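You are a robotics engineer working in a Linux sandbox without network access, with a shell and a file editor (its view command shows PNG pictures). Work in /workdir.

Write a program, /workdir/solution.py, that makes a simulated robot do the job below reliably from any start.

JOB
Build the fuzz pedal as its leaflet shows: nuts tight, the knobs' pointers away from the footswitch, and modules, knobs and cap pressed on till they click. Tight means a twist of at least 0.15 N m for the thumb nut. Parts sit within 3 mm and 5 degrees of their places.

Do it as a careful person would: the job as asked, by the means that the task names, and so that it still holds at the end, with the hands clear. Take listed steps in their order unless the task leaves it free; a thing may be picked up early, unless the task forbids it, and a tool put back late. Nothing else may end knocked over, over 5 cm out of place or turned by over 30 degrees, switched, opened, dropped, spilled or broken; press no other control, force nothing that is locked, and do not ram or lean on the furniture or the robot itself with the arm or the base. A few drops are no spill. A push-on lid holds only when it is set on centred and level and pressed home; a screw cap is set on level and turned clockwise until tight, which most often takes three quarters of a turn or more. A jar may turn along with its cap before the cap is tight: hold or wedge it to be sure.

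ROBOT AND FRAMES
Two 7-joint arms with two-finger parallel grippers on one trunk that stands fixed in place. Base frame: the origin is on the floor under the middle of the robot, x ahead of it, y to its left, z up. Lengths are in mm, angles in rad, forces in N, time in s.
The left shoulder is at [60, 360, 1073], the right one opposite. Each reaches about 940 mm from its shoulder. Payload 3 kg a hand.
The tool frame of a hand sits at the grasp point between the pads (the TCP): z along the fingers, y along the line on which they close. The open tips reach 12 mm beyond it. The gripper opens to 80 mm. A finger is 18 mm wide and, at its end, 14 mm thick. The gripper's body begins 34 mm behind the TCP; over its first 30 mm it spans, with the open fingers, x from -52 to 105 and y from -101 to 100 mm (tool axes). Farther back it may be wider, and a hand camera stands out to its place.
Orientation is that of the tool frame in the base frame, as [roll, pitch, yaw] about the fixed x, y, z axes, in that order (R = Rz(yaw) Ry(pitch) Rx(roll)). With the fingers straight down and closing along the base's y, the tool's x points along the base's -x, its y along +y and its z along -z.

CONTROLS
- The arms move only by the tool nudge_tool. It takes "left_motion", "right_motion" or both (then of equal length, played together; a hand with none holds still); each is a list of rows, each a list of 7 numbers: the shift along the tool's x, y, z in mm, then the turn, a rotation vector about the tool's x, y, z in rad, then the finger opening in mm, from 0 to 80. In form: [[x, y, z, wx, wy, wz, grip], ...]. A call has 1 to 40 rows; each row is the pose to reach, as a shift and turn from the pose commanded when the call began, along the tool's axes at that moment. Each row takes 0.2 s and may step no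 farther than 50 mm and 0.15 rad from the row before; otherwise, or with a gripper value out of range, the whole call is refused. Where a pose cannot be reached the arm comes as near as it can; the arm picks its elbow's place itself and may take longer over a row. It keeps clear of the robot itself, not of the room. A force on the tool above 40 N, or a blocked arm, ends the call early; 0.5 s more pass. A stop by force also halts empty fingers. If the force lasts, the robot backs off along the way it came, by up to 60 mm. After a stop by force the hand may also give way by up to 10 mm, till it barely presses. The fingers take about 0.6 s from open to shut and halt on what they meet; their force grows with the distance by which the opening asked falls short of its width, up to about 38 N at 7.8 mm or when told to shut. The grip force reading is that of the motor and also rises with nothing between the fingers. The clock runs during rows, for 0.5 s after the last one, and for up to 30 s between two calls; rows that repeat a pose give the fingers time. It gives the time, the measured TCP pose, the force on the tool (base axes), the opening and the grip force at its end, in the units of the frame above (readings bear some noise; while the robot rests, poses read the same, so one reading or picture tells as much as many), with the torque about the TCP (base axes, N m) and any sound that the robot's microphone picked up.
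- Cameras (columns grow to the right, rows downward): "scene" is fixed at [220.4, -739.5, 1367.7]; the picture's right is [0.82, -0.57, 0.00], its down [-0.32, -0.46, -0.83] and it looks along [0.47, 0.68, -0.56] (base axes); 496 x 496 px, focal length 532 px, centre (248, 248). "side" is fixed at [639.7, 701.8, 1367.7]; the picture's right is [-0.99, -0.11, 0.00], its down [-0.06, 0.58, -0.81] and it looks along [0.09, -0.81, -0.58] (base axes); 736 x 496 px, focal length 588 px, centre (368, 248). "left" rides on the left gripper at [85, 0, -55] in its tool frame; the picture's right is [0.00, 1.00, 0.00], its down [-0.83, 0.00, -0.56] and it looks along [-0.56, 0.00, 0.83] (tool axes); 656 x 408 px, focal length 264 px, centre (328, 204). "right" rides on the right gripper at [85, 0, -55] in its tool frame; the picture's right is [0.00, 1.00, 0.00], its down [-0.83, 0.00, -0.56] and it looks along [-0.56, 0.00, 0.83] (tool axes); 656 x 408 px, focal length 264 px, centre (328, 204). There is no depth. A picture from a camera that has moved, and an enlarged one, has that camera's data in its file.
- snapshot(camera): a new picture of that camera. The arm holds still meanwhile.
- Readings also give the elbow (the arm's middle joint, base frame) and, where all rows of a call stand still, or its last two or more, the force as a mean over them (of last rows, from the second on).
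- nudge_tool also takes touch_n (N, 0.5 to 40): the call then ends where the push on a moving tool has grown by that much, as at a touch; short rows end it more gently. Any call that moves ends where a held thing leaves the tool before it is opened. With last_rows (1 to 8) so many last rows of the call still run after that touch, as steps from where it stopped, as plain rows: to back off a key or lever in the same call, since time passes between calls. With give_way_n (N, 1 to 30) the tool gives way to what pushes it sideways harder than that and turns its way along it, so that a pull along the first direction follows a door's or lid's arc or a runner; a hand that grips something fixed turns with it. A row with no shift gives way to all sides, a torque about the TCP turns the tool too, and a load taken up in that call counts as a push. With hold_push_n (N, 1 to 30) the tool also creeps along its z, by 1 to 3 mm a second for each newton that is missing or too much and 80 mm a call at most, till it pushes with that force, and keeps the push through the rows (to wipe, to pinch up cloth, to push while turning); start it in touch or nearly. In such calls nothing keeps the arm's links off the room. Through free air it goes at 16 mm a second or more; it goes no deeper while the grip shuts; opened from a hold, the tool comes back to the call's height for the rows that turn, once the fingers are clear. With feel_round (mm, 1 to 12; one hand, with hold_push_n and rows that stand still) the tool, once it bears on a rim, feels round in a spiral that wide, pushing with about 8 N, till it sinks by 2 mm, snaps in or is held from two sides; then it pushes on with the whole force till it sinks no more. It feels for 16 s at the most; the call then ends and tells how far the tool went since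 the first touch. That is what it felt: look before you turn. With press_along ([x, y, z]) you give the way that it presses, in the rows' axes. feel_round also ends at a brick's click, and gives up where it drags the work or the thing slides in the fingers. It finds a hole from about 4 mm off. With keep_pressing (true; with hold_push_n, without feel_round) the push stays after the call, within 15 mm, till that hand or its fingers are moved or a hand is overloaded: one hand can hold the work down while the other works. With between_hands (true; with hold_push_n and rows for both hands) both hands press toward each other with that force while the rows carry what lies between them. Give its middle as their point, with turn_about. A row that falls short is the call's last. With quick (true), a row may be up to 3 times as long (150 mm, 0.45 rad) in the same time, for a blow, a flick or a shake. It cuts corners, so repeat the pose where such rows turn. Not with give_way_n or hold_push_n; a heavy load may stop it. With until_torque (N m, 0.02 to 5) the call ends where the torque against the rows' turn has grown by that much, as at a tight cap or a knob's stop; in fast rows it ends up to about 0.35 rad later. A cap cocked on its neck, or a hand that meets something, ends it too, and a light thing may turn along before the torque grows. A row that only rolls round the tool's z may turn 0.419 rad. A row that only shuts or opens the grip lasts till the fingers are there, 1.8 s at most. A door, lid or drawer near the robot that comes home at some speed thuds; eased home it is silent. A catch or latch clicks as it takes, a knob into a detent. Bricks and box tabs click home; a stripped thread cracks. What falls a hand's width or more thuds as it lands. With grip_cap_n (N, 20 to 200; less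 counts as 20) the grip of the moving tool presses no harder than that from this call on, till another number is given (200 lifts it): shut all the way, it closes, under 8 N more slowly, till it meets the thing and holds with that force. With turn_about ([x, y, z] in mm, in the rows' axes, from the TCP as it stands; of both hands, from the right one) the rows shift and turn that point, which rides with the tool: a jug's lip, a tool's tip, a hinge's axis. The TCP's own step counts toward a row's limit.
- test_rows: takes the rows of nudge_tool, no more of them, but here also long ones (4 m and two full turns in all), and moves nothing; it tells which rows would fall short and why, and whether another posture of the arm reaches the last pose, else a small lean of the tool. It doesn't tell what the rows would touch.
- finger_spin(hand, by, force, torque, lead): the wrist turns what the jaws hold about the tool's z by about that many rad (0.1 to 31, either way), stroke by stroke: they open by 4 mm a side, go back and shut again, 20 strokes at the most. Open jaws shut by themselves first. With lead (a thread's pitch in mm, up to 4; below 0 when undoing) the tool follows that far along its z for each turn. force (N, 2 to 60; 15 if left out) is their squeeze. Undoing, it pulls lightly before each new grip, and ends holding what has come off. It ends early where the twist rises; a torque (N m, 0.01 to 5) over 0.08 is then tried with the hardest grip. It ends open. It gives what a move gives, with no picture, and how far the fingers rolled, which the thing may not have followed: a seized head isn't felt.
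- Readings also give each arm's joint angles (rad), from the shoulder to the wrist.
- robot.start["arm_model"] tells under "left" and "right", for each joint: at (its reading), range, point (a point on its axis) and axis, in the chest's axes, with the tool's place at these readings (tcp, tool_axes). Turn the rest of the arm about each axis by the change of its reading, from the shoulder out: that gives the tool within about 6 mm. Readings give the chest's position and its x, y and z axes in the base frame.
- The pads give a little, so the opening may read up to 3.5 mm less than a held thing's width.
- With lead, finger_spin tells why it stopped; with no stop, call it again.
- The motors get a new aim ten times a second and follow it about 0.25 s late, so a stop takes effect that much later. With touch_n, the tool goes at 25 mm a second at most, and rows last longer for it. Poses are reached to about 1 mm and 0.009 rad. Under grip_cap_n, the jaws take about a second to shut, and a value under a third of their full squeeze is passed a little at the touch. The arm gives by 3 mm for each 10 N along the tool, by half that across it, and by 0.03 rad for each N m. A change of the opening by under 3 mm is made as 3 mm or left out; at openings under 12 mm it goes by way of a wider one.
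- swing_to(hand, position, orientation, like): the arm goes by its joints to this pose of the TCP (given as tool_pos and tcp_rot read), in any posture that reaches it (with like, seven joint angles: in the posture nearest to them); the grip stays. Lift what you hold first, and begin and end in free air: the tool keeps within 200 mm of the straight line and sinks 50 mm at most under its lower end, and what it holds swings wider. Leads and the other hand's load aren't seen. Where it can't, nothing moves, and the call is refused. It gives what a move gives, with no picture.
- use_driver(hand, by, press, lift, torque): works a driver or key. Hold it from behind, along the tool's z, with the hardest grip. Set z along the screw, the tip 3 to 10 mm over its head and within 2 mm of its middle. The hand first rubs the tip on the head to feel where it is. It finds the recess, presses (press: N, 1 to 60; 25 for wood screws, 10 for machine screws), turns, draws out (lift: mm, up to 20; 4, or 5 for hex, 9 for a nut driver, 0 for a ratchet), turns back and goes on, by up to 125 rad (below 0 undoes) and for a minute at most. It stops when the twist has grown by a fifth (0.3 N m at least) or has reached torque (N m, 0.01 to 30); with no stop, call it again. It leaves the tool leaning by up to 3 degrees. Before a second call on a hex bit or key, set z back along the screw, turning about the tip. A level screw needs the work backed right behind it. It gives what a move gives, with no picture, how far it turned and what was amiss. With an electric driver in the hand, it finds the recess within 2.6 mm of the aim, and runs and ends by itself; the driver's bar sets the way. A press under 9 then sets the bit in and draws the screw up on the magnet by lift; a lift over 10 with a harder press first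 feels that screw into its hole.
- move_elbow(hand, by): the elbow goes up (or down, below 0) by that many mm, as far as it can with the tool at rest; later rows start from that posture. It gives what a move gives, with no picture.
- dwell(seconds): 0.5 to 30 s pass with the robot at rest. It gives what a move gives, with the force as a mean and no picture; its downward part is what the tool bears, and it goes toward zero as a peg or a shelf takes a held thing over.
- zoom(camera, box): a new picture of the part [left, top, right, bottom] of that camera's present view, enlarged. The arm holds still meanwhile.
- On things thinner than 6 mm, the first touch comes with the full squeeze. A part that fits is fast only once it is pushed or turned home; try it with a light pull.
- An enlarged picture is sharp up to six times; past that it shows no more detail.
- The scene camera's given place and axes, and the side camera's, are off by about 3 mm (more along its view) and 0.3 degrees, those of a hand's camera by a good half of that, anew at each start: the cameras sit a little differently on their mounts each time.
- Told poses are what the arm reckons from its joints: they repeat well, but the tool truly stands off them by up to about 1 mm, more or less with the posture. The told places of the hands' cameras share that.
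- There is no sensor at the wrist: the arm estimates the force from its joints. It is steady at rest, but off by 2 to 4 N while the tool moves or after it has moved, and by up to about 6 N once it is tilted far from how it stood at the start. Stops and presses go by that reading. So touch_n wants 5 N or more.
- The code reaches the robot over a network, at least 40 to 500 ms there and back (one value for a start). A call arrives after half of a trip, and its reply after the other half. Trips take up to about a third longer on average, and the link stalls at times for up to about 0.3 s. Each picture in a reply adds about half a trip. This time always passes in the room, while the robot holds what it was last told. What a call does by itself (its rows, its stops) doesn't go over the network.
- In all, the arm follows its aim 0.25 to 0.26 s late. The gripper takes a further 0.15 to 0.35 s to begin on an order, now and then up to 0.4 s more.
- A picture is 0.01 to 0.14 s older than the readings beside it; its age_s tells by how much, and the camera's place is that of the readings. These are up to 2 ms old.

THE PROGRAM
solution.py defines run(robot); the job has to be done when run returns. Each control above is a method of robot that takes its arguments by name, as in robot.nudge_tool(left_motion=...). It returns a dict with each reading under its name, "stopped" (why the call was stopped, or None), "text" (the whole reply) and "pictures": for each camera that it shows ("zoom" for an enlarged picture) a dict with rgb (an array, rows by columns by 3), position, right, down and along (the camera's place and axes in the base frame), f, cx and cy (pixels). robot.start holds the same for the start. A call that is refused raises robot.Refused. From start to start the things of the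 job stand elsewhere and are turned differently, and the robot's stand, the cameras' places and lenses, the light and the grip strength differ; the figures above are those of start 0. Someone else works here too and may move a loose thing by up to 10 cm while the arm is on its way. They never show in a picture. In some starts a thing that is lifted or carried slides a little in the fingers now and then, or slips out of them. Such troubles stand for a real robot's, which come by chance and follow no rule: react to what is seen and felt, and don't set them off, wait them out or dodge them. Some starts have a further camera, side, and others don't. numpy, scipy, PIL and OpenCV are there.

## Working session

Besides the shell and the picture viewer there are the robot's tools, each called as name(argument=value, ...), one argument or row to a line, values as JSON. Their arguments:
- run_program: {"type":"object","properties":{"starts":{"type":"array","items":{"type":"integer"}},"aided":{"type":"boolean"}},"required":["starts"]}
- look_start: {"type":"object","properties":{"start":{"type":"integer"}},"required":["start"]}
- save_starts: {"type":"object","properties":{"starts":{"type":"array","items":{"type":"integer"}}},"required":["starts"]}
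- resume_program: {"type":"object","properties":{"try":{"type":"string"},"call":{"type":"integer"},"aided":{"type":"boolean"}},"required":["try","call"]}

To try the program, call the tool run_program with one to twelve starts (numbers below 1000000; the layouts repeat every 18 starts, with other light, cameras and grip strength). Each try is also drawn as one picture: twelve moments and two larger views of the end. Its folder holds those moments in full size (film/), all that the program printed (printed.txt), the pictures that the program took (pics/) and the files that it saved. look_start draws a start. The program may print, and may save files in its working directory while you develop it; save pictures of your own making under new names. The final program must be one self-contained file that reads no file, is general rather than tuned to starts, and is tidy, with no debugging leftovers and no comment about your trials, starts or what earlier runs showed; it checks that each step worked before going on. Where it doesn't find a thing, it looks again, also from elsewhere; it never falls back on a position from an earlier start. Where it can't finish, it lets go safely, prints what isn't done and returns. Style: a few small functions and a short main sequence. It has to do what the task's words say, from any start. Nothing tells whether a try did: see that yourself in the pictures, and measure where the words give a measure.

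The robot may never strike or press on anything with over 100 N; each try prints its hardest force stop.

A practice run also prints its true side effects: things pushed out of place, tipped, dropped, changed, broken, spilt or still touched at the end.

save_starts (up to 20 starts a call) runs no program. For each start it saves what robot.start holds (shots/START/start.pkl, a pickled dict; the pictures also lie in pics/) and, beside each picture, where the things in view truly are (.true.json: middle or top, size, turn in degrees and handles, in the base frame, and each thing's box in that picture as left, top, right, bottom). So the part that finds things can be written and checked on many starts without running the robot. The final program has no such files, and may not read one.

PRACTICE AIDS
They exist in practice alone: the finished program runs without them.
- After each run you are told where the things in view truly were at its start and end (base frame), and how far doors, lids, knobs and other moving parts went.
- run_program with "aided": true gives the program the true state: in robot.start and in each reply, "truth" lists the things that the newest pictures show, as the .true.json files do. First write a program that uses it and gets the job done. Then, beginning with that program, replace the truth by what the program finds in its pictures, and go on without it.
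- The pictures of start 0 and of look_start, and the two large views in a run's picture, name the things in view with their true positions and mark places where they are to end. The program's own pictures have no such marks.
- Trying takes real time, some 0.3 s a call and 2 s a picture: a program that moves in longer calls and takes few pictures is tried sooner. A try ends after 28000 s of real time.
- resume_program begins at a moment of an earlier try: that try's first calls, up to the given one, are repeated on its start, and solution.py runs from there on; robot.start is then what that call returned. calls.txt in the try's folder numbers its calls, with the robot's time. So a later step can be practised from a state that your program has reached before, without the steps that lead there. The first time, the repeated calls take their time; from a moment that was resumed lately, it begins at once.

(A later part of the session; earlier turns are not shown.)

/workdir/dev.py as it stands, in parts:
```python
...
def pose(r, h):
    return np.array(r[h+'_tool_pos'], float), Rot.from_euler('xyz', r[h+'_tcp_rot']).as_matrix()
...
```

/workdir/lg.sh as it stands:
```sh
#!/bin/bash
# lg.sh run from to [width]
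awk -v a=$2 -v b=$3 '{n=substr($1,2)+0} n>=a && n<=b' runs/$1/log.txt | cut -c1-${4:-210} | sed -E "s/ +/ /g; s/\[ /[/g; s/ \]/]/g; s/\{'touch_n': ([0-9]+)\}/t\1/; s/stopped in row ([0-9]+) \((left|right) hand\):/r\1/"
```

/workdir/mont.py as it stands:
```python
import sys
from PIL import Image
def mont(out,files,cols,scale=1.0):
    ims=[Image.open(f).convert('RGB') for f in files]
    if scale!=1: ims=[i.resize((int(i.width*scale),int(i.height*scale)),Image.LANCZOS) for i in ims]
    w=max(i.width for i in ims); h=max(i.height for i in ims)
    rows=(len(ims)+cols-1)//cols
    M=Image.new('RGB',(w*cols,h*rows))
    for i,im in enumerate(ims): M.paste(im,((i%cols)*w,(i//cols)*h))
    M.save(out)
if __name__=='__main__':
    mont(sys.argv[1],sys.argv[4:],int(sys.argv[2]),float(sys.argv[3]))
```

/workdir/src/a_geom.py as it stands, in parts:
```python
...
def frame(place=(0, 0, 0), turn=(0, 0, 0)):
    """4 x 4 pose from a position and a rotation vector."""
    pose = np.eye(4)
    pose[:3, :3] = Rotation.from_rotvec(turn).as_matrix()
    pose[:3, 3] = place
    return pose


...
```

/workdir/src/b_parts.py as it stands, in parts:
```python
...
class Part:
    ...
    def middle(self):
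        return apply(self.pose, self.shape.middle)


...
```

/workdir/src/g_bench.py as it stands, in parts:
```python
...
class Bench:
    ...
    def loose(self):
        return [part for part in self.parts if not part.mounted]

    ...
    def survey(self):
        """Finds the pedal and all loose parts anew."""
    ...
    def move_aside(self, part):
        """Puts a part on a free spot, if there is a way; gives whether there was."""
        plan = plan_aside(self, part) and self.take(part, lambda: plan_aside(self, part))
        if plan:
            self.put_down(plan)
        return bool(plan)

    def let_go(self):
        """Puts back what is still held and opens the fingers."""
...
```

```bash
cd /workdir; rm force.txt; head -30 runs/047_start57/log.txt | cut -c1-200; grep -c . runs/047_start57/calls.txt; sed -n '1,3p;360,372p' runs/047_start57/calls.txt; python mont.py v/b.jpg 2 1 $(ls runs/047_start57/pics/*_left.png runs/047_start57/pics/*_right.png | head -4) runs/042_start57/pics/408_right.png runs/042_start57/pics/414_left.png
```

```text
[272 667s]     r 5 [ 639.87 -240.   1059.82] e [-0.13 -0.   -0.18] [-0. -4. -1.] F [ 0.7 -2.   1.2] g 80.0 80.0   q 
[279 672s]     l 3 [406.66 246.08 959.97] e [-0.7  -0.4  -0.03] [0. 0. 0.] F [ 0.1  1.2 -1.7] g 80.0 80.0   q 
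[280 676s]     l 20 [ 628.76  239.18 1055.77] e [-0.13 -1.11  0.53] [ 4. -1.  1.] F [-0.2  1.5 -1.5] g 80.0 80.0   q [ 0.4 -0.1 -0.2 -0.4  0.3 -2.5]
[281 678s]     l 3 [ 639.66  239.48 1060.07] e [-0.34 -0.52  0.07] [ 3. -0. -3.] F [ 1.1  0.5 -3.2] g 80.0 80.0   q 
[286 678s] SURVEY mat [752.79  34.58 747.02] yaw -0.1 lean 0.0
[286 678s]    case [647.08  49.3  775.98] yaw 24.8 lean 0.1 True
[286 678s]    lid [647.08  49.3  778.28] yaw 24.8 lean 0.1 True
[286 678s]    board [648.44  49.93 782.03] yaw 24.8 lean 0.1 True
[286 678s]    battery [602.95  70.79 762.61] yaw 24.8 lean 0.1 True
[286 678s]    red [652.8   75.07 771.32] yaw 31.6 lean 179.9 True
[286 678s]    yellow [670.4   36.93 771.32] yaw -148.4 lean 179.9 True
[286 678s]    nut [610.81 -92.67 753.03] yaw 8.1 lean 0.2 
[286 678s]    nut [694.7 124.9 761.3] yaw 3.5 lean 18.4 
[286 678s]    cap [666.79 -87.5  752.72] yaw -0.4 lean 0.2 
[286 678s]    knob [ 618.21 -160.93  756.21] yaw -106.4 lean 0.3 
[286 678s]    knob [ 642.07 -196.55  755.11] yaw -166.5 lean 0.1 
[286 678s]    knob [ 641.6  -288.67  755.43] yaw -177.6 lean 0.1 
[286 678s] TAKE lid [647.08  49.3  778.28]
[287 701s]     l 21 [ 539.86  429.9  1000.75] e [-0.14 -0.1   0.75] [-3. -4. -3.] F [ 1.7 -1.4 -2. ] g 80.0 80.0   q [ 0.1 -0.1 -0.3 -0.   0.9 -1.3]
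[288 705s]     r 15 [647.14  50.34 870.03] e [-1.78  0.19 -1.  ] [-5.  6. -0.] F [-0.7 -1.4 -1.3] g 16.0 15.6   q [ 0.9  0.8 -0.3  0.3  0.9 -1.5]
[289 705s]   REFIND FAILED shut case best 0.12 [647.08  49.3  787.03] yaw 24.8 lean 0.1 d [0. 0. 0.] [ 0. -0.  0.] | T [-185.9  237.3   11.3] yaw 125 tilt 0
[289 705s] TROUBLE the lid is not seen where it should be attempt>mount>put_in>fetch>draw_pedal_near>shift_pedal>slide_pedal>take>approach>look>see_pedal>refind>required
[290 708s]     r 4 [647.9   49.71 899.97] e [ 0.5  -0.6  -0.03] [ 0. -1.  2.] F [-0.6 -1.1 -2.2] g 16.0 15.6   q 
[291 710s]     r 5 [647.9   49.11 960.37] e [ 0.   -0.6   0.37] [ 0. -0. -2.] F [-0.2  0.7 -1.2] g 80.0 80.0   q 
[292 713s]     r 15 [ 639.7  -240.29 1059.37] e [-0.3  -0.29 -0.63] [ 0. -6.  1.] F [-0.3 -2.4  0.7] g 80.0 80.0   q [ 0.7 -0.  -0.6 -0.5  0.2 -2.5]
[298 719s]     l 21 [ 639.86  239.2  1059.95] e [-0.14 -0.8  -0.05] [-3.  3.  1.] F [ 0.4  1.8 -1.6] g 80.0 80.0   q [ 0.3 -0.  -0.2 -0.4  0.3 -2.6]
[303 719s] SURVEY mat [752.79  34.58 747.02] yaw -0.1 lean 0.0
[303 719s]    case [655.72  54.85 775.98] yaw 8.2 lean 0.1 True
[303 719s]    lid [655.72  54.85 778.28] yaw 8.2 lean 0.1 True
[303 719s]    board [657.21  55.07 782.03] yaw 8.2 lean 0.1 True
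477
1 4.8 s nudge_tool
2 7.5 s nudge_tool
3 7.6 s zoom
360 653.8 s nudge_tool
361 655.7 s nudge_tool
362 657.1 s nudge_tool
363 658.5 s nudge_tool
364 663.2 s nudge_tool
365 665.6 s nudge_tool
366 667.3 s nudge_tool
367 669.2 s swing_to
368 669.4 s snapshot
369 669.6 s zoom
370 669.8 s zoom
371 670.0 s zoom
372 670.2 s zoom
```

View /workdir/runs/047_start57/film.png

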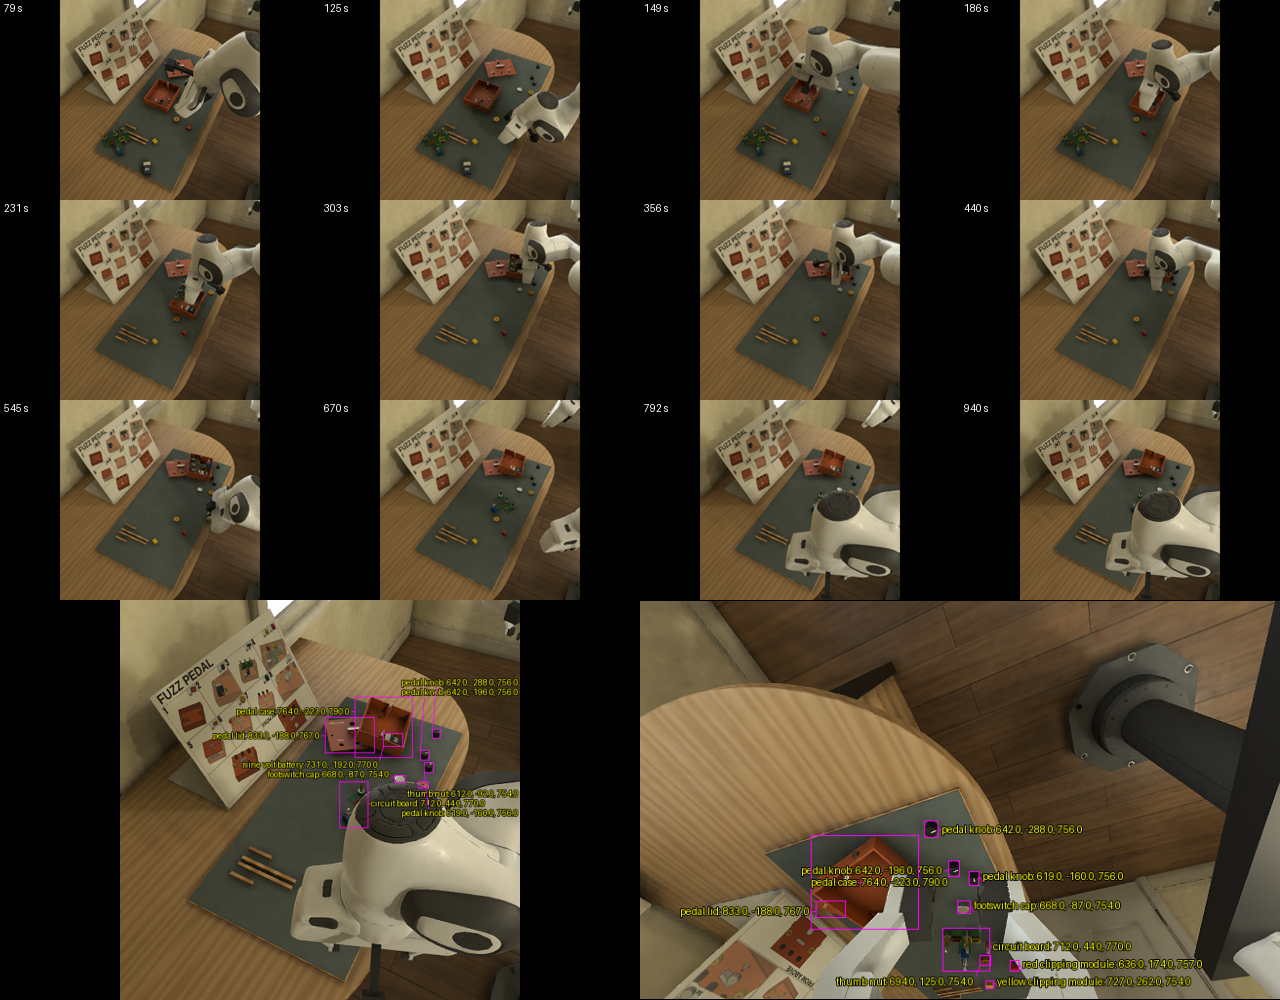

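View /workdir/v/b.jpg

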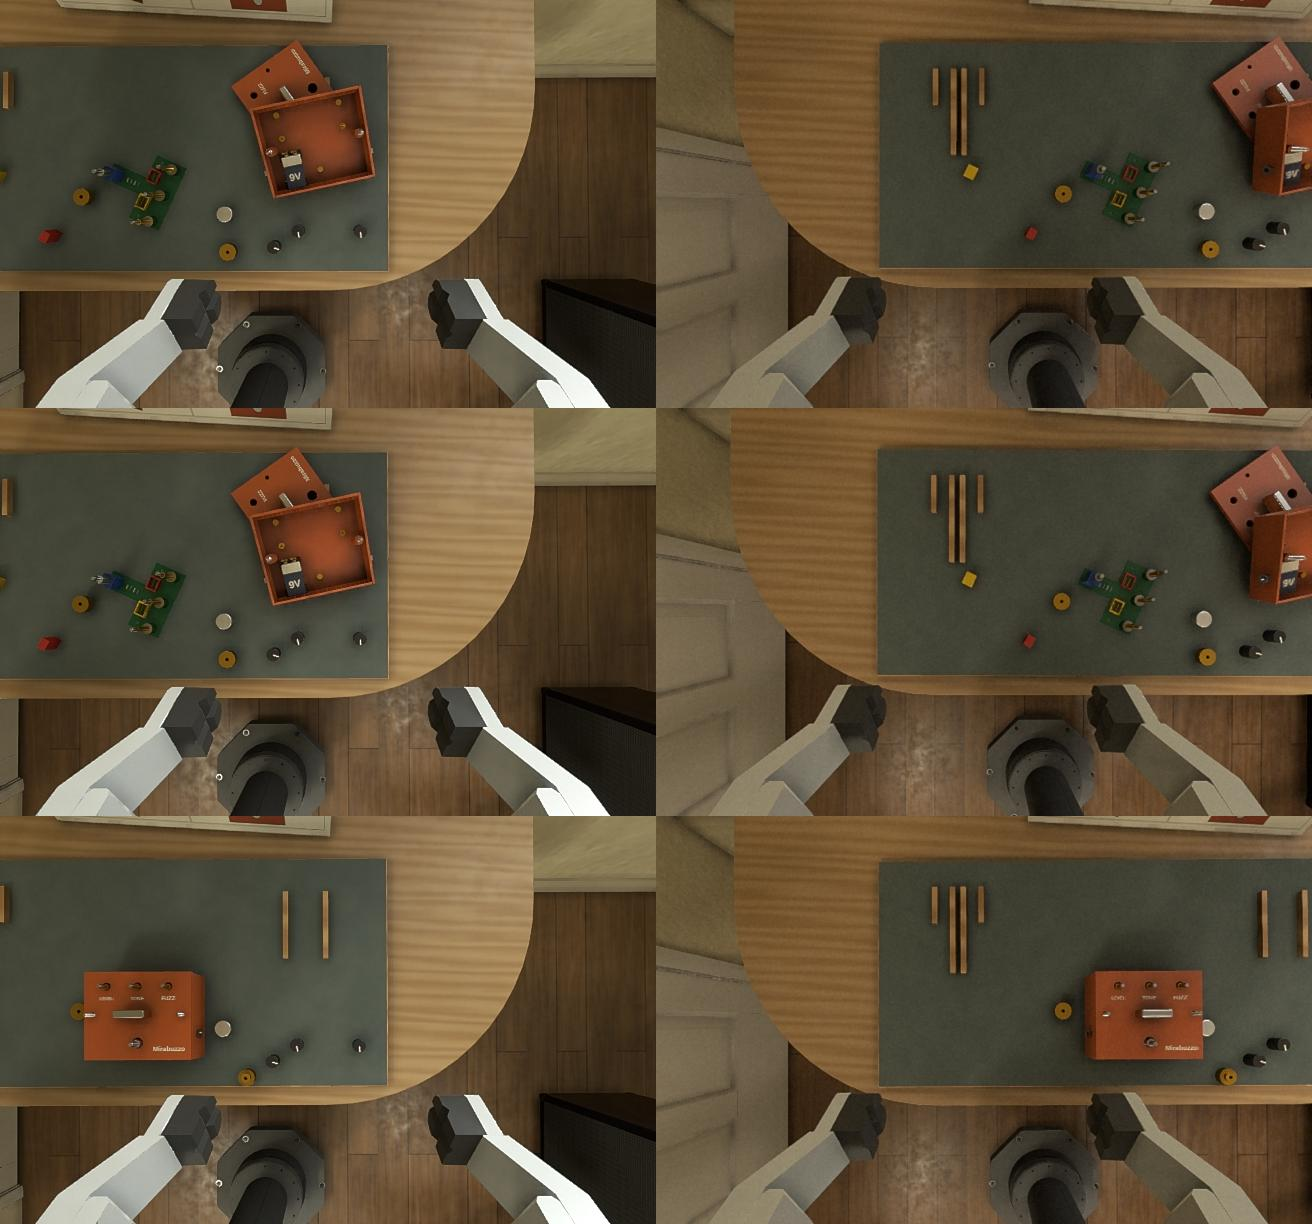

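```bash
cd /workdir; cat > exp.py <<'E'
_near=draw_pedal_near; DONE=[]; _ready=is_ready
def invert_all(b):
    global is_ready
    is_ready=lambda *a: True
    for kind in ('nut','cap','knob'):
        part=min((p for p in b.loose() if p.kind==kind),key=lambda p:abs(p.middle[0]-680)+0.2*abs(abs(p.middle[1])-200))
        try:
            for _ in range(4):
                part.twins=[frame(2*part.shape.middle)@QUARTERS[2]]
                ok=b.move_aside(part); say('EXP moved',kind,ok,part.pose[2,2])
                if part.pose[2,2]<-.9 or not ok: break
        except Trouble: b.let_go()
        part.twins=TWINS.get(kind,[UPRIGHT])
    is_ready=_ready
def draw_pedal_near(b):
    _near(b)
    if not DONE: DONE.append(1); invert_all(b); b.known=False; b.survey()
E
cat limit.txt
```

```text
1100
```

run_program(
  starts=[20,26],
  aided=true,
)

```text
start 20: the program ran to its end; ended at 1616 s after 779 calls; force stops 1, the hardest at 41 N; side effects: none; picture: runs/048_start20/film.png
truly, at the start (base frame, mm): nine volt battery middle [641.0, 305.0, 757.0], turned 154.0 degrees; circuit board middle [788.0, 346.0, 770.0], turned 110.0 degrees; pedal lid middle [823.0, -259.0, 767.0], turned -90.0 degrees; red clipping module middle [635.0, 156.0, 754.0], turned -32.0 degrees; yellow clipping module middle [751.0, 203.0, 754.0], turned 68.0 degrees; thumb nut middle [684.0, -250.0, 754.0], turned 94.0 degrees; thumb nut middle [620.0, -59.0, 754.0], turned 123.0 degrees; pedal knob middle [610.0, -124.0, 756.0], turned -173.0 degrees; pedal knob middle [719.0, -140.0, 756.0], turned 162.0 degrees; pedal knob middle [734.0, -379.0, 756.0], turned -146.0 degrees; footswitch cap middle [612.0, -351.0, 754.0], turned -56.0 degrees; pedal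 board middle [753.0, -14.0, 748.0], turned -90.0 degrees; pedal case middle [808.0, -14.0, 776.0], turned -90.0 degrees
truly, at the end (base frame, mm): nine volt battery middle [778.0, 21.0, 763.0], turned -90.0 degrees; circuit board middle [809.0, -16.0, 782.0], turned -90.0 degrees; pedal lid middle [808.0, -15.0, 798.0], turned -90.0 degrees; red clipping module middle [824.0, 5.0, 771.0], turned 90.0 degrees; yellow clipping module middle [824.0, -37.0, 771.0], turned -90.0 degrees; thumb nut middle [810.0, 45.0, 797.0], turned 147.0 degrees; thumb nut middle [810.0, -76.0, 797.0], turned 84.0 degrees; pedal knob middle [848.0, -16.0, 801.0], turned -88.0 degrees; pedal knob middle [848.0, -58.0, 801.0], turned -88.0 degrees; pedal knob middle [847.0, 26.0, 801.0], turned -88.0 degrees; footswitch cap middle [771.0, -17.0, 801.0], turned -109.0 degrees
23 TROUBLE the nut is not where it was attempt>draw_pedal_near>shift_pedal>move_aside>take>required
203 TROUBLE the left hand did not get where it was to go attempt>mount>put_in>insert>travel>go>required
717 TROUBLE the cap does not go into its place attempt>mount>put_in>insert
real 1698s

start 26: the program ran to its end; ended at 1292 s after 636 calls; force stops 1, the hardest at 40 N; side effects: none; picture: runs/048_start26/film.png
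truly, at the start (base frame, mm): nine volt battery middle [652.0, 439.0, 757.0], turned -86.0 degrees; circuit board middle [763.0, 397.0, 770.0], turned -39.0 degrees; pedal lid middle [803.0, -165.0, 767.0], turned -59.0 degrees; red clipping module middle [630.0, 33.0, 754.0], turned -72.0 degrees; yellow clipping module middle [696.0, 33.0, 754.0], turned -115.0 degrees; thumb nut middle [847.0, 231.0, 754.0], turned -38.0 degrees; thumb nut middle [609.0, 176.0, 754.0], turned -1.0 degrees; pedal knob middle [610.0, -149.0, 756.0], turned 159.0 degrees; pedal knob middle [641.0, -83.0, 756.0], turned 71.0 degrees; pedal knob middle [695.0, -295.0, 751.0], turned 38.0 degrees; footswitch cap middle [689.0, -30.0, 754.0], turned -22.0 degrees; pedal board middle [753.0, 86.0, 748.0], turned -90.0 degrees; pedal case middle [808.0, 86.0, 776.0], turned -90.0 degrees
truly, at the end (base frame, mm): nine volt battery middle [777.0, 124.0, 763.0], turned -90.0 degrees; circuit board middle [809.0, 86.0, 782.0], turned -90.0 degrees; pedal lid middle [807.0, 86.0, 798.0], turned -90.0 degrees; red clipping module middle [824.0, 107.0, 771.0], turned 90.0 degrees; yellow clipping module middle [824.0, 65.0, 771.0], turned 90.0 degrees; thumb nut middle [809.0, 147.0, 797.0], turned -102.0 degrees; thumb nut middle [809.0, 26.0, 797.0], turned -118.0 degrees; pedal knob middle [848.0, 128.0, 801.0], turned -90.0 degrees; pedal knob middle [848.0, 86.0, 801.0], turned -91.0 degrees; pedal knob middle [847.0, 44.0, 801.0], turned -88.0 degrees; footswitch cap middle [771.0, 86.0, 801.0], turned -98.0 degrees
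real 1395s
```

```bash
cd /workdir; for s in 20 26; do echo == $s; grep "TAKE\|TOOK\|NO WAY\|TROUBLE\|INSERTED\|EXP\|locate" runs/048_start$s/log.txt | grep -v "red\|yellow\|board\|battery\|w 16\|case\|lid" | sed -E 's/ +/ /g; s/ d \[.*\| T/ T/' | cut -c1-140; done; python mont.py v/a.jpg 2 0.8 $(for i in 20 26; do ls runs/048_start$i/pics/*zoom.png | tail -1; done)
```

```text
== 20
[16 18s] TAKE nut [620.22 -59.33 753.24]
[20 52s] locate nut r 2.55 m 0.88 z [-0. 0. 1.] [620.03 -58.82 748.1 ] yaw 14.4 lean 0.1 T [0. 0.2 0.6] yaw -147 tilt 0
[38 73s] TAKE nut [688.19 0.16 752.67]
[41 109s] locate nut r 2.50 m 0.82 z [-0. 0. 1.] [688.08 -0.67 746.63] yaw 15.8 lean 0.2 T [ 0.1 -0.6 -0.9] yaw -149 tilt 0
[47 119s] TOOK right w 24.2 cost 0.01 tilt 0.01 aside [ 678.12 -119.64 747.93] yaw -0.0 lean 0.0
[78 172s] TOOK right w 3.2 cost 0.03 tilt 0.00 final
[82 182s] TAKE nut [ 684.37 -250.65 753.75]
[84 186s] locate nut r 2.47 m 0.82 z [-0. 0. 1.] [ 684.1 -250.42 746.92] yaw 19.3 lean 0.1 T [ 0.1 -0.4 -0.6] yaw -176 tilt 0
[90 196s] TOOK right w 24.2 cost 1.53 tilt 0.42 aside [ 678.04 -261.13 760.05] yaw 30.0 lean 90.0
[97 210s] EXP moved nut True -1.8325379599284897e-16
[97 210s] TAKE nut [ 678.04 -254.64 760.05]
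[100 215s] locate nut r 2.28 m 0.72 z [0. 1. 0.] [ 679.71 -257.08 758.67] yaw 87.4 lean 90.0 T [ 0. -0.6 -1.3] yaw -92 tilt 90
[106 225s] TOOK right w 24.2 cost 1.84 tilt 0.42 aside [ 678.04 -254.64 760.92] yaw 0.0 lean 180.0
[113 238s] EXP moved nut True -1.0
[113 238s] TAKE cap [ 612.52 -351.58 752.72]
[116 245s] locate cap r 1.79 m 0.74 z [ 0. -0. 1.] [ 612.93 -352.31 746.21] yaw 3.0 lean 0.1 T [ 0.9 -1.3 -1.3] yaw 34 tilt 0
[122 255s] TOOK right w 24.1 cost 1.68 tilt 0.41 aside [ 612.35 -356.35 759.87] yaw -0.0 lean 90.0
[129 269s] EXP moved cap True -1.9777794865831857e-16
[129 269s] TAKE cap [ 617.98 -359.6 759.87]
[132 274s] locate cap r 1.75 m 0.75 z [ 0.9 -0.5 0.1] [ 614.77 -359.95 757.93] yaw -31.4 lean 85.3 T [ 0.3 -1.3 -1.5] yaw -19 tilt 85
[138 284s] TOOK right w 24.1 cost 1.77 tilt 0.50 aside [ 617.98 -359.6 760.92] yaw 0.0 lean 180.0
[145 297s] EXP moved cap True -1.0
[145 297s] TAKE knob [ 719.22 -141.07 756.45]
[148 305s] locate knob r 2.23 m 0.97 z [-0. 0. 1.] [ 719.42 -140.7 746.39] yaw -107.9 lean 0.1 T [ 0.4 -0.7 -1.3] yaw -108 tilt 0
[154 316s] TOOK right w 18.8 cost 1.74 tilt 0.29 aside [ 723.08 -202.96 757.24] yaw -75.0 lean 90.0
[161 330s] EXP moved knob True 1.511273839040422e-16
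[161 330s] TAKE knob [ 723.08 -194.67 757.24]
[164 335s] locate knob r 2.13 m 0.94 z [0. 1. 0.] [ 723.65 -199.29 756.67] yaw -32.6 lean 89.5 T [ 0. -1. -0.3] yaw -91 tilt 87
[170 345s] TOOK right w 18.8 cost 1.54 tilt 0.45 aside [ 723.08 -194.67 764.52] yaw 0.0 lean 180.0
[177 358s] EXP moved knob True -0.9999999999999998
[200 416s] TOOK left w 26.4 cost 0.08 tilt 0.01 final
[231 487s] TOOK left w 26.4 cost 0.03 tilt 0.00 final
[256 527s] TOOK left w 18 cost 0.12 tilt 0.00 final
[305 615s] TOOK left w 19 cost 0.10 tilt 0.01 aside [732.13 206.75 753.97] yaw 157.9 lean 90.0
[413 821s] TOOK right w 10 cost 0.06 tilt 0.00 final
[429 846s] TAKE nut [ 678.36 -252.35 751.98]
[431 850s] locate nut r 2.32 m 0.75 z [ 0. 0. -1.] [ 678.44 -252.83 759.53] yaw 8.8 lean 179.9 T [ 0.4 -0.8 -1. ] yaw -22 tilt 180
[437 860s] TOOK right w 24.2 cost 1.87 tilt 0.41 aside [ 674.79 -249.01 760.05] yaw -90.0 lean 90.0
[444 874s] TAKE nut [ 678.04 -254.64 760.05]
[447 879s] locate nut r 2.36 m 0.84 z [-0. 0. 1.] [ 666.95 -238.68 746.89] yaw 7.8 lean 0.1 T [-0.1 -0.7 -0.6] yaw -127 tilt 0
[453 889s] TOOK right w 24.2 cost 0.05 tilt 0.00 final
[464 906s] INSERTED nut [-0.05 -0.27 5.16] yaw -0.3 lean 0.3
[478 978s] TAKE nut [ 678.49 -119.16 753.53]
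[480 981s] locate nut r 2.48 m 0.81 z [0. 0. 1.] [ 678.18 -119.58 746.66] yaw 25.0 lean 0.0 T [ 0.2 -0.6 -0.8] yaw -165 tilt 0
[486 990s] TOOK right w 24.2 cost 0.03 tilt 0.01 final
[497 1005s] INSERTED nut [ 0.19 -0.2 5.14] yaw 0.1 lean 0.2
[511 1083s] TAKE knob [ 733.95 -379.28 755.98]
[513 1086s] locate knob r 2.07 m 0.93 z [-0. 0. 1.] [ 734.45 -380.2 747.21] yaw -56.7 lean 0.2 T [ 0.4 -1.2 -0.5] yaw -56 tilt 0
[519 1095s] TOOK right w 18.8 cost 0.13 tilt 0.01 final
[530 1114s] INSERTED knob [0.83 0.22 0.64] yaw 0.1 lean 0.2
[536 1122s] TAKE knob [ 610.44 -124.89 756.19]
[538 1126s] locate knob r 2.10 m 0.92 z [ 0. -0. 1.] [ 610.45 -125.39 746.97] yaw -83.4 lean 0.2 T [ 0.5 -1.4 -0.7] yaw -83 tilt 0
[544 1135s] TOOK right w 18.8 cost 0.05 tilt 0.00 final
[555 1154s] INSERTED knob [0.6 0.44 0.89] yaw 0.2 lean 0.3
[563 1173s] TAKE knob [ 722.42 -191.34 757.01]
[565 1177s] locate knob r 2.08 m 0.90 z [-0. 0. -1.] [ 722.63 -191.89 763.3 ] yaw -78.8 lean 179.4 T [ 0.6 -0.8 -1. ] yaw -114 tilt 180
[568 1186s] locate knob r 2.17 m 1.00 z [ 0. -0. -1.] [ 722.33 -191.27 763.76] yaw -107.9 lean 179.4 T [ 0.4 -0.3 -0.5] yaw -114 tilt 180
[571 1194s] locate knob r 2.25 m 0.97 z [ 0. 0. -1.] [ 722.45 -191.61 763.41] yaw 119.1 lean 179.8 T [ 0.5 -0.6 -0.9] yaw -114 tilt 180
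[573 1197s] locate knob r 2.24 m 0.96 z [ 0. 0. -1.] [ 722.57 -191.39 763.13] yaw 139.2 lean 179.3 T [ 0.6 -0.3 -1.2] yaw -114 tilt 180
[586 1221s] TAKE knob [ 723.08 -194.67 757.24]
[588 1224s] locate knob r 1.78 m 0.80 z [ 0. -1. 0.] [ 719.93 -181.71 756.05] yaw -89.9 lean 89.9 T [-0.1 -0. -0.9] yaw -88 tilt 87
[594 1234s] TOOK right w 18.8 cost 1.53 tilt 0.41 aside [ 723.08 -194.67 747.93] yaw -90.0 lean 0.0
[601 1247s] TAKE knob [ 723.08 -194.67 756.23]
[604 1252s] locate knob r 1.98 m 0.86 z [-0. 0. 1.] [ 722.83 -191.23 746.83] yaw -66.3 lean 0.0 T [-0.2 -0.2 -0.9] yaw -66 tilt 0
[610 1261s] TOOK right w 18.8 cost 0.04 tilt 0.00 final
[621 1279s] INSERTED knob [0.36 0.35 0.92] yaw -0.1 lean 0.2
[628 1292s] TAKE cap [ 620.98 -359.82 753.69]
[630 1296s] locate cap r 2.38 m 0.95 z [-0. 0. -1.] [ 620.69 -359.97 759.74] yaw -65.0 lean 179.7 T [-0.3 -0.9 -0.8] yaw -96 tilt 180
[636 1306s] TOOK right w 24.1 cost 1.69 tilt 0.43 aside [ 614.73 -353.98 759.87] yaw -105.0 lean 90.0
[643 1320s] TAKE cap [ 617.98 -359.6 759.87]
[648 1333s] locate cap r 1.60 m 0.66 z [ 0.5 -0.9 0.1] [ 616.98 -346.26 757.71] yaw -61.7 lean 85.0 T [ 0. 0. -1.7] yaw -59 tilt 85
[654 1343s] TOOK right w 24.1 cost 1.41 tilt 0.46 aside [ 617.99 -344.6 747.93] yaw -90.0 lean 0.0
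[661 1357s] TAKE cap [ 617.99 -344.6 754.43]
[666 1369s] locate cap r 1.98 m 0.89 z [ 0. -0. 1.] [ 617.02 -342.16 745.98] yaw 1.0 lean 0.0 T [ 0. -0.2 -1.5] yaw -37 tilt 0
[672 1379s] TOOK right w 24.1 cost 0.01 tilt 0.01 final
[717 1502s] TROUBLE the cap does not go into its place attempt>mount>put_in>insert
[739 1530s] TAKE cap [ 617.8 -342.23 752.76]
[743 1546s] locate cap r 1.97 m 0.86 z [-0. 0. 1.] [ 618.21 -342.72 746.07] yaw 5.6 lean 0.2 T [ 1.2 -0.7 -1.4] yaw -36 tilt 0
[749 1556s] TOOK right w 24.1 cost 0.01 tilt 0.00 final
[760 1574s] INSERTED cap [ 0.59 -0.04 0.18] yaw 0.1 lean 0.1
[772 1599s] TOOK right w 40 cost 0.91 tilt 0.30 final
== 26
[48 98s] TAKE cap [687.9 -31.47 753.66]
[51 101s] locate cap r 1.92 m 0.82 z [ 0. -0. 1.] [688.51 -30.83 746.63] yaw 0.2 lean 0.1 T [-0.5 -0.8 -0.9] yaw 68 tilt 0
[57 110s] TOOK right w 24.1 cost 0.00 tilt 0.00 aside [602.11 -79.63 747.34] yaw -60.0 lean 0.0
[64 122s] TAKE knob [ 735.06 -131.1 759.97]
[67 128s] NO WAY
[77 160s] TOOK left w 3.2 cost 0.01 tilt 0.00 final
[81 170s] TAKE nut [608.76 175.06 753.84]
[83 174s] locate nut r 2.45 m 0.81 z [-0. 0. 1.] [609.27 175.51 748.1 ] yaw 13.1 lean 0.1 T [ 0.3 -0.5 0.6] yaw 89 tilt 0
[89 184s] TOOK left w 24.2 cost 1.56 tilt 0.43 aside [597. 172.12 759.46] yaw 120.0 lean 90.0
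[97 200s] EXP moved nut True -2.1466361395139526e-16
[97 200s] TAKE nut [602.63 175.37 759.46]
[101 218s] locate nut r 2.47 m 0.83 z [ 0.9 0.5 -0. ] [600.77 172.82 759.41] yaw 120.1 lean 90.2 T [ 0.4 0.1 -0.6] yaw -149 tilt 90
[107 232s] TOOK left w 24.2 cost 0.00 tilt 0.01 aside [597.01 172.11 759.46] yaw 120.2 lean 90.0
[114 242s] EXP moved nut True -1.1212792724428289e-17
[114 242s] TAKE nut [602.63 175.37 759.46]
[116 253s] locate nut r 2.47 m 0.84 z [ 0.9 0.5 -0. ] [597.5 171.78 759.31] yaw 120.0 lean 90.2 T [ 0.1 0. -0.7] yaw -150 tilt 90
[122 266s] TOOK left w 24.2 cost 0.00 tilt 0.01 aside [597. 172.12 759.46] yaw 120.0 lean 90.0
[129 278s] EXP moved nut True -1.034743182950937e-17
[129 278s] TAKE nut [602.63 175.37 759.46]
[131 288s] locate nut r 2.48 m 0.84 z [ 0.9 0.5 -0. ] [597.18 172.26 759.32] yaw 29.7 lean 90.2 T [-0.2 -0.5 -0.7] yaw -150 tilt 90
[137 301s] TOOK left w 24.2 cost 0.00 tilt 0.01 aside [596.99 172.14 759.46] yaw 119.8 lean 90.0
[144 312s] EXP moved nut True 6.869675713063871e-19
[144 312s] TAKE cap [602.11 -79.63 753.84]
[147 320s] locate cap r 1.76 m 0.67 z [ 0. -0. 1.] [603.05 -79.1 747.23] yaw -63.0 lean 0.0 T [ 1.1 -0.1 -0.3] yaw 9 tilt 0
[153 331s] TOOK left w 24.1 cost 1.70 tilt 0.42 aside [629.29 124.68 759.28] yaw 15.0 lean 90.0
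[160 346s] EXP moved cap True -1.5993181124592318e-16
[160 346s] TAKE cap [632.53 130.31 759.28]
[165 358s] locate cap r 1.72 m 0.69 z [0.5 0.9 0.1] [629.25 127.23 758.15] yaw 60.8 lean 85.2 T [ 0.4 -1.1 -1.3] yaw 63 tilt 85
[171 367s] TOOK right w 24.1 cost 2.14 tilt 0.56 aside [ 631.89 -184.69 760.33] yaw 0.0 lean 180.0
[179 384s] EXP moved cap True -1.0
[179 384s] EXP moved knob False 0.4693298987764228
[205 453s] TOOK left w 26.4 cost 0.02 tilt 0.01 final
[230 490s] TOOK left w 18 cost 0.04 tilt 0.00 final
[363 714s] TOOK right w 10 cost 0.06 tilt 0.00 final
[379 737s] TAKE nut [847.43 229.98 753.35]
[383 745s] locate nut r 2.49 m 0.81 z [-0. 0. 1.] [847.72 230.81 747.63] yaw 7.4 lean 0.1 T [ 0.7 -0.2 0.1] yaw 52 tilt 0
[389 755s] TOOK left w 24.2 cost 0.29 tilt 0.15 aside [752.81 265.06 747.34] yaw -0.0 lean 0.0
[396 766s] TAKE nut [752.81 265.06 753.84]
[398 767s] locate nut r 2.50 m 0.83 z [-0. 0. 1.] [752.23 265.56 747.58] yaw 20.7 lean 0.1 T [ 0.2 -0.4 0.1] yaw 36 tilt 0
[404 776s] TOOK left w 24.2 cost 0.02 tilt 0.00 final
[416 793s] INSERTED nut [-0.44 1.78 6.27] yaw 0.1 lean 0.2
[431 873s] TAKE nut [602.86 175.38 758.81]
[433 877s] locate nut r 2.43 m 0.80 z [ 0.9 0.5 -0. ] [596.82 172.77 759.04] yaw 29.6 lean 90.5 T [-0.5 -0. -1. ] yaw -150 tilt 90
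[439 885s] TOOK left w 24.2 cost 1.54 tilt 0.43 aside [602.63 175.37 747.34] yaw -150.0 lean 0.0
[447 902s] TAKE nut [602.63 175.37 753.84]
[449 905s] locate nut r 2.49 m 0.83 z [-0. -0. 1.] [605.56 176.29 747.4 ] yaw 22.9 lean 0.1 T [ 0.5 0.3 -0.1] yaw 8 tilt 0
[455 914s] TOOK left w 24.2 cost 0.02 tilt 0.00 final
[466 930s] INSERTED nut [0.09 0.3 6.3 ] yaw 0.1 lean 0.2
[482 1014s] TAKE knob [ 608.96 -150.1 755.26]
[484 1018s] locate knob r 2.06 m 0.90 z [0. 0. 1.] [ 610.71 -149.72 747.27] yaw -111.2 lean 0.1 T [ 0.7 -0.7 -0.4] yaw -111 tilt 0
[490 1027s] TOOK left w 18.8 cost 0.06 tilt 0.00 final
[501 1045s] INSERTED knob [ 0.22 -0.51 1.19] yaw 0.0 lean 0.2
[507 1054s] TAKE knob [639.93 -84.08 755.43]
[515 1067s] TOOK left w 18.8 cost 0.20 tilt 0.00 final
[527 1087s] INSERTED knob [ 0.24 -0.06 1.1 ] yaw -0.2 lean 0.3
[535 1106s] TAKE knob [ 695.45 -298.79 747.49]
[539 1115s] locate knob r 1.90 m 1.00 z [ 0.2 -0.5 0.9] [ 693.76 -293.81 743.12] yaw 132.4 lean 29.4 T [-0.8 -1.6 -0.7] yaw 130 tilt 28
[541 1122s] locate knob r 2.01 m 0.99 z [ 0.2 -0.4 0.9] [ 693.74 -293.75 743.19] yaw 132.4 lean 28.4 T [-0.9 -1.5 -0.5] yaw 130 tilt 28
[547 1132s] TOOK right w 18.8 cost 0.67 tilt 0.50 final
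[559 1154s] INSERTED knob [-0.32 0.09 0.42] yaw 0.1 lean 0.1
[566 1168s] TAKE cap [ 632.19 -186.44 755.95]
[568 1171s] locate cap r 2.37 m 0.93 z [-0. 0. -1.] [ 632.42 -186.03 760.3 ] yaw -61.7 lean 179.5 T [-0.6 -1. -0.2] yaw -97 tilt 180
[574 1181s] TOOK right w 24.1 cost 1.70 tilt 0.43 aside [ 631.89 -178.2 759.28] yaw -120.0 lean 90.0
[581 1195s] TAKE cap [ 631.89 -184.69 759.28]
[584 1200s] locate cap r 1.56 m 0.79 z [-0. -1. 0.] [ 629.37 -173.12 758.95] yaw -121.6 lean 89.9 T [-0.8 -0.6 -1. ] yaw -92 tilt 90
[590 1209s] TOOK right w 24.1 cost 1.49 tilt 0.55 aside [ 631.89 -184.69 747.34] yaw -120.0 lean 0.0
[597 1222s] TAKE cap [ 631.89 -184.69 753.84]
[599 1224s] locate cap r 1.89 m 0.81 z [0. 0. 1.] [ 631.63 -182.51 746.64] yaw -0.5 lean 0.1 T [-0.4 -0.5 -0.9] yaw -8 tilt 0
[605 1233s] TOOK right w 24.1 cost 0.01 tilt 0.00 final
[616 1249s] INSERTED cap [-0.6 0.22 0.1 ] yaw -0.0 lean 0.1
[629 1274s] TOOK left w 40 cost 0.49 tilt 0.15 final
```

View /workdir/v/a.jpg

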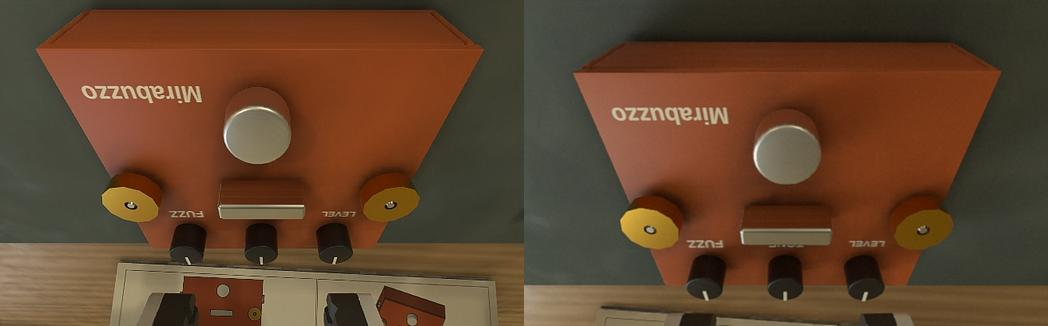

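```bash
cd /workdir; ./lg.sh 048_start20 672 698 190; echo; ./lg.sh 048_start26 64 68 190; ./lg.sh 048_start26 408 416 190; grep -m1 -A13 SURVEY runs/048_start26/log.txt | tail -4;  python mont.py v/a.jpg 3 0.7 $(ls runs/048_start20/o/06[78]*.jpg | sed -n 1,7p) runs/048_start26/o/0067*
```

```text
[672 1379s] r 2 [616.99 -342.18 762.31] e [0. 0. 0.] [0. 0. 0.] F [-0.4 1.1 -1.] g 0.0 22.2 q 
[672 1379s] TOOK right w 24.1 cost 0.01 tilt 0.01 final
[673 1379s] refind cap m 0.88/2 [616.44 -341.94 746.1] yaw -88.4 lean 0.8 d [-0.2 0.29 0.03] [0.7 0.4 -0.1] | T [-0.5 -0. -2.4] yaw -37 tilt 0
[674 1382s] r 7 [616.87 -341.58 828.15] e [0.2 0.6 0.44] [0. -0. -0.] F [-1.4 0.9 -1.3] g 0.0 22.2 q 
[675 1384s] r 10 [652.17 2.12 834.75] e [-0.13 -0.01 0.87] [-1. -4. -2.] F [-2.3 -0.3 -1.9] g 0.0 22.2 q [0.3 0.8 0.2 -0.3 0.8 -1.9]
[676 1384s] refind cap m 0.90/2 [651.69 2.45 818.51] yaw -61.9 lean 1.6 d [-0.34 0.19 -0.41] [1. 1.4 0.] | T [-1.2 0.3 -2.] yaw -10 tilt 1
[677 1384s] refind shut case m 0.79/2 [689.34 0.9 786.79] yaw -1.7 lean 0.1 d [0.2 -0.09 0.21] [0. 0. -0.] | T [0.3 -1.1 -20.] yaw -2 tilt 0
[678 1387s] r 3 [653.07 2.17 835.76] e [0.46 0.15 1.25] [4. 6. -3.] F [-3.1 -1.7 -2.5] g 0.0 22.2 q 
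[679 1388s] r 4 [653.37 1.97 830.46] e [0.76 -0.05 0.95] [1. -3. -4.] F [-2.1 -0.3 -0.4] g 0.0 22.2 t8 q 
[680 1388s] refind cap m 0.87/2 [653.15 2.06 814.24] yaw -61.8 lean 0.1 d [-0.01 -0.01 -0.] [0.1 -0. 0.] | T [-0.9 0. -2.3] yaw -10 tilt 3
[681 1388s] refind shut case m 0.88/2 [689.8 0.67 786.87] yaw -2.1 lean 0.1 d [0.46 -0.23 0.08] [0. 0. -0.4] | T [0.8 -1.3 -19.9] yaw -2 tilt 0
[682 1391s] r 7 [653.15 1.84 823.1] e [0.06 -0.21 0.51] [3. -3. 7.] F [0.8 -0.8 -0.2] g 0.0 22.2 t8 q 
[683 1395s] r 25 [653.15 2.04 818.3] e [0.06 -0.01 10.71] [4. -1. 5.] F [-0.8 -1.1 -0.5] g 0.0 22.2 t6 r13 TOUCH q 
[684 1412s] FEEL [-1.2 2.2 -0.6] F [-3.7 -4.1 6.] the right tool went since the first touch: [-1.6, 2.2, -0.1]
[685 1413s] r 3 [652.55 4.94 824.7] e [0.6 0.7 -3.77] [1. -1. 0.] F [-0.6 0.1 -2.4] g 0.0 22.2 q 
[686 1415s] r 3 [652.55 2.54 834.3] e [-0.54 0.49 -0.29] [-3. -5. -2.] F [0.8 0.4 -2.1] g 0.0 22.2 q 
[687 1415s] refind cap m 0.88/2 [651.92 2.7 817.75] yaw -62.4 lean 3.4 d [-0.37 0.21 0.02] [2. 3.1 -0.1] | T [-0.8 -0.5 -2.8] yaw -11 tilt 1
[688 1415s] refind shut case m 0.73/2 [689.52 1.21 786.94] yaw -1.7 lean 0.1 d [-0.28 0.54 0.07] [-0. 0. 0.4] | T [0.5 -0.8 -19.8] yaw -2 tilt 0
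[689 1417s] r 3 [652.71 2.43 835.18] e [0.06 -0.08 0.51] [2. -0. -5.] F [-1.4 -0.4 -0.9] g 0.0 22.2 q 
[690 1419s] r 4 [652.61 2.53 829.08] e [-0.04 0.02 -0.59] [2. -0. -5.] F [-2. -0.8 -0.7] g 0.0 22.2 t8 q 
[691 1419s] refind cap m 0.80/2 [652.59 2.62 812.33] yaw -61.9 lean 0.7 d [0.05 0.04 0.01] [0.4 0.6 0.] | T [-0.3 -0.4 -3.2] yaw -10 tilt 2
[692 1419s] refind shut case m 0.74/2 [689.87 1.45 786.9] yaw -1.2 lean 0.1 d [0.35 0.23 -0.04] [-0. -0. 0.5] | T [0.9 -0.6 -19.9] yaw -2 tilt 0
[693 1422s] r 6 [652.69 2.29 823.17] e [-0.14 -0.16 0.56] [7. 1. -2.] F [-2.5 -0.6 -1.5] g 0.0 22.2 t8 q 
[694 1425s] r 25 [653.19 2.49 817.97] e [0.36 0.04 10.36] [7. 1. -2.] F [-1. -0.3 0.9] g 0.0 22.2 t6 r12 TOUCH q 
[695 1442s] FEEL [-0.7 2.9 -0.5] F [-4.2 -3.5 8.4] the right tool went since the first touch: [-0.6, 2.4, 0.1]
[696 1443s] r 3 [652.49 5.89 823.57] e [0. 0.5 -4.88] [2. -0. -17.] F [-1.3 -0.8 -0.6] g 0.0 21.9 q 
[697 1445s] r 3 [652.99 2.19 835.47] e [0.16 -0.26 0.86] [2. 4. -1.] F [-1. -0.2 0.4] g 0.0 21.9 q 
[698 1445s] refind cap m 0.86/2 [652.03 2.49 818.73] yaw -61.3 lean 3.1 d [-0.22 0.26 -0.] [1.5 2.3 0.] | T [-1.7 0.3 -2.8] yaw -9 tilt 1

[64 122s] r 6 [602.24 -79.85 787.38] e [0. 0. -0.3] [-0. 0. 0.] F [0.6 0.3 -2.1] g 30.1 30.2 q 
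[64 122s] TAKE knob [735.06 -131.1 759.97]
[65 124s] r 3 [602.14 -79.95 793.68] e [-0.1 -0.1 -0.3] [-1. 2. -0.] F [1. -0.8 -2.] g 24.8 25.2 q 
[66 128s] r 16 [733.74 -129.45 838.78] e [0.04 -0.17 -0.03] [-4. 1. -3.] F [-2. -0.3 -0.2] g 24.8 25.2 q [0.4 0.8 -0.1 -0.2 0.8 -1.7]
[67 128s] locate knob r 1.19 m 0.74 z [-0.5 0.8 0.5] [725.6 -134.2 769.41] yaw 83.0 lean 62.0 d [-13.28 3.15 13.33] [-0. 0. -0.] | T [80.8 -44.9 17.3] yaw 161 tilt 0
[67 128s] NO WAY
[67 128s] TAKE case [808.41 85.21 776.19]
[68 144s] r 5 [733.9 -129.69 900.16] e [0.3 -0.3 0.16] [1. -1. 0.] F [0.6 0.2 -1.4] g 24.8 25.2 q 
[408 780s] refind nut m 0.80/2 [691.7 73.4 816.99] yaw -31.0 lean 0.3 d [-0. -0.04 -0.01] [-0.1 -0.1 -1.5] | T [0.7 0.4 0.5] yaw 11 tilt 0
[409 780s] refind shut case m 0.62/2 [691.72 13.03 786.5] yaw 0.7 lean 0.1 d [1.74 0.27 -0.01] [-0. 0. 0.4] | T [0.7 -1. -20.3] yaw 0 tilt 0
[410 782s] l 3 [693.05 73.87 835.69] e [0.03 0.38 -0.09] [-1. -6. -2.] F [-1.3 2. -1.2] g 0.0 22.6 q 
[411 784s] l 4 [693.15 73.67 830.89] e [0.13 0.18 0.11] [-1. -6. -3.] F [0. 2.2 1.] g 0.0 22.6 t8 q 
[412 784s] refind nut m 0.80/2 [693.41 73.67 812.56] yaw -30.4 lean 0.3 d [0.03 -0.03 -0.02] [-0.1 -0. -1.] | T [0.4 -0.3 0.1] yaw 13 tilt 0
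[413 784s] refind shut case m 0.81/2 [691.73 12.89 786.53] yaw 0.5 lean 0.1 d [0.01 -0.14 0.03] [-0. -0. -0.2] | T [0.7 -1.1 -20.2] yaw 0 tilt 0
[414 787s] l 6 [693.31 73.05 824.19] e [0.05 -0.3 0.37] [-2. 2. -1.] F [1.2 -0.2 -0.4] g 0.0 22.4 t8 q 
[415 789s] l 30 [693.51 72.75 822.29] e [0.25 -0.6 17.47] [-2. 2. -1.] F [-0.8 1.1 1.] g 0.0 22.4 t6 r7 TOUCH q 
[416 793s] FEEL [0.3 2.4 -8.2] F [-2. 1.7 3.1] the left tool went since the first touch: [0.3, 2.5, -8.0] | r2 it sank and bears again, or is held from two 
[416 793s] INSERTED nut [-0.44 1.78 6.27] yaw 0.1 lean 0.2
[16 16s]    knob [641.07 -86.04 753.97] yaw 158.5 lean 0.3 
[16 16s]    knob [ 609.07 -150.36  755.85] yaw -111.9 lean 0.1 
[16 16s]    knob [ 735.06 -131.1   759.97] yaw 61.1 lean 131.0 
[16 16s] TAKE red [630.3   32.06 754.1 ]Traceback (most recent call last):
  File "/workdir/mont.py", line 12, in <module>
    mont(sys.argv[1],sys.argv[4:],int(sys.argv[2]),float(sys.argv[3]))
    ~~~~^^^^^^^^^^^^^^^^^^^^^^^^^^^^^^^^^^^^^^^^^^^^^^^^^^^^^^^^^^^^^^
  File "/workdir/mont.py", line 4, in mont
    ims=[Image.open(f).convert('RGB') for f in files]
         ~~~~~~~~~~^^^
    fp = builtins.open(filename, "rb")
FileNotFoundError: [Errno 2] No such file or directory: 'runs/048_start20/o/0677_shut'
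```

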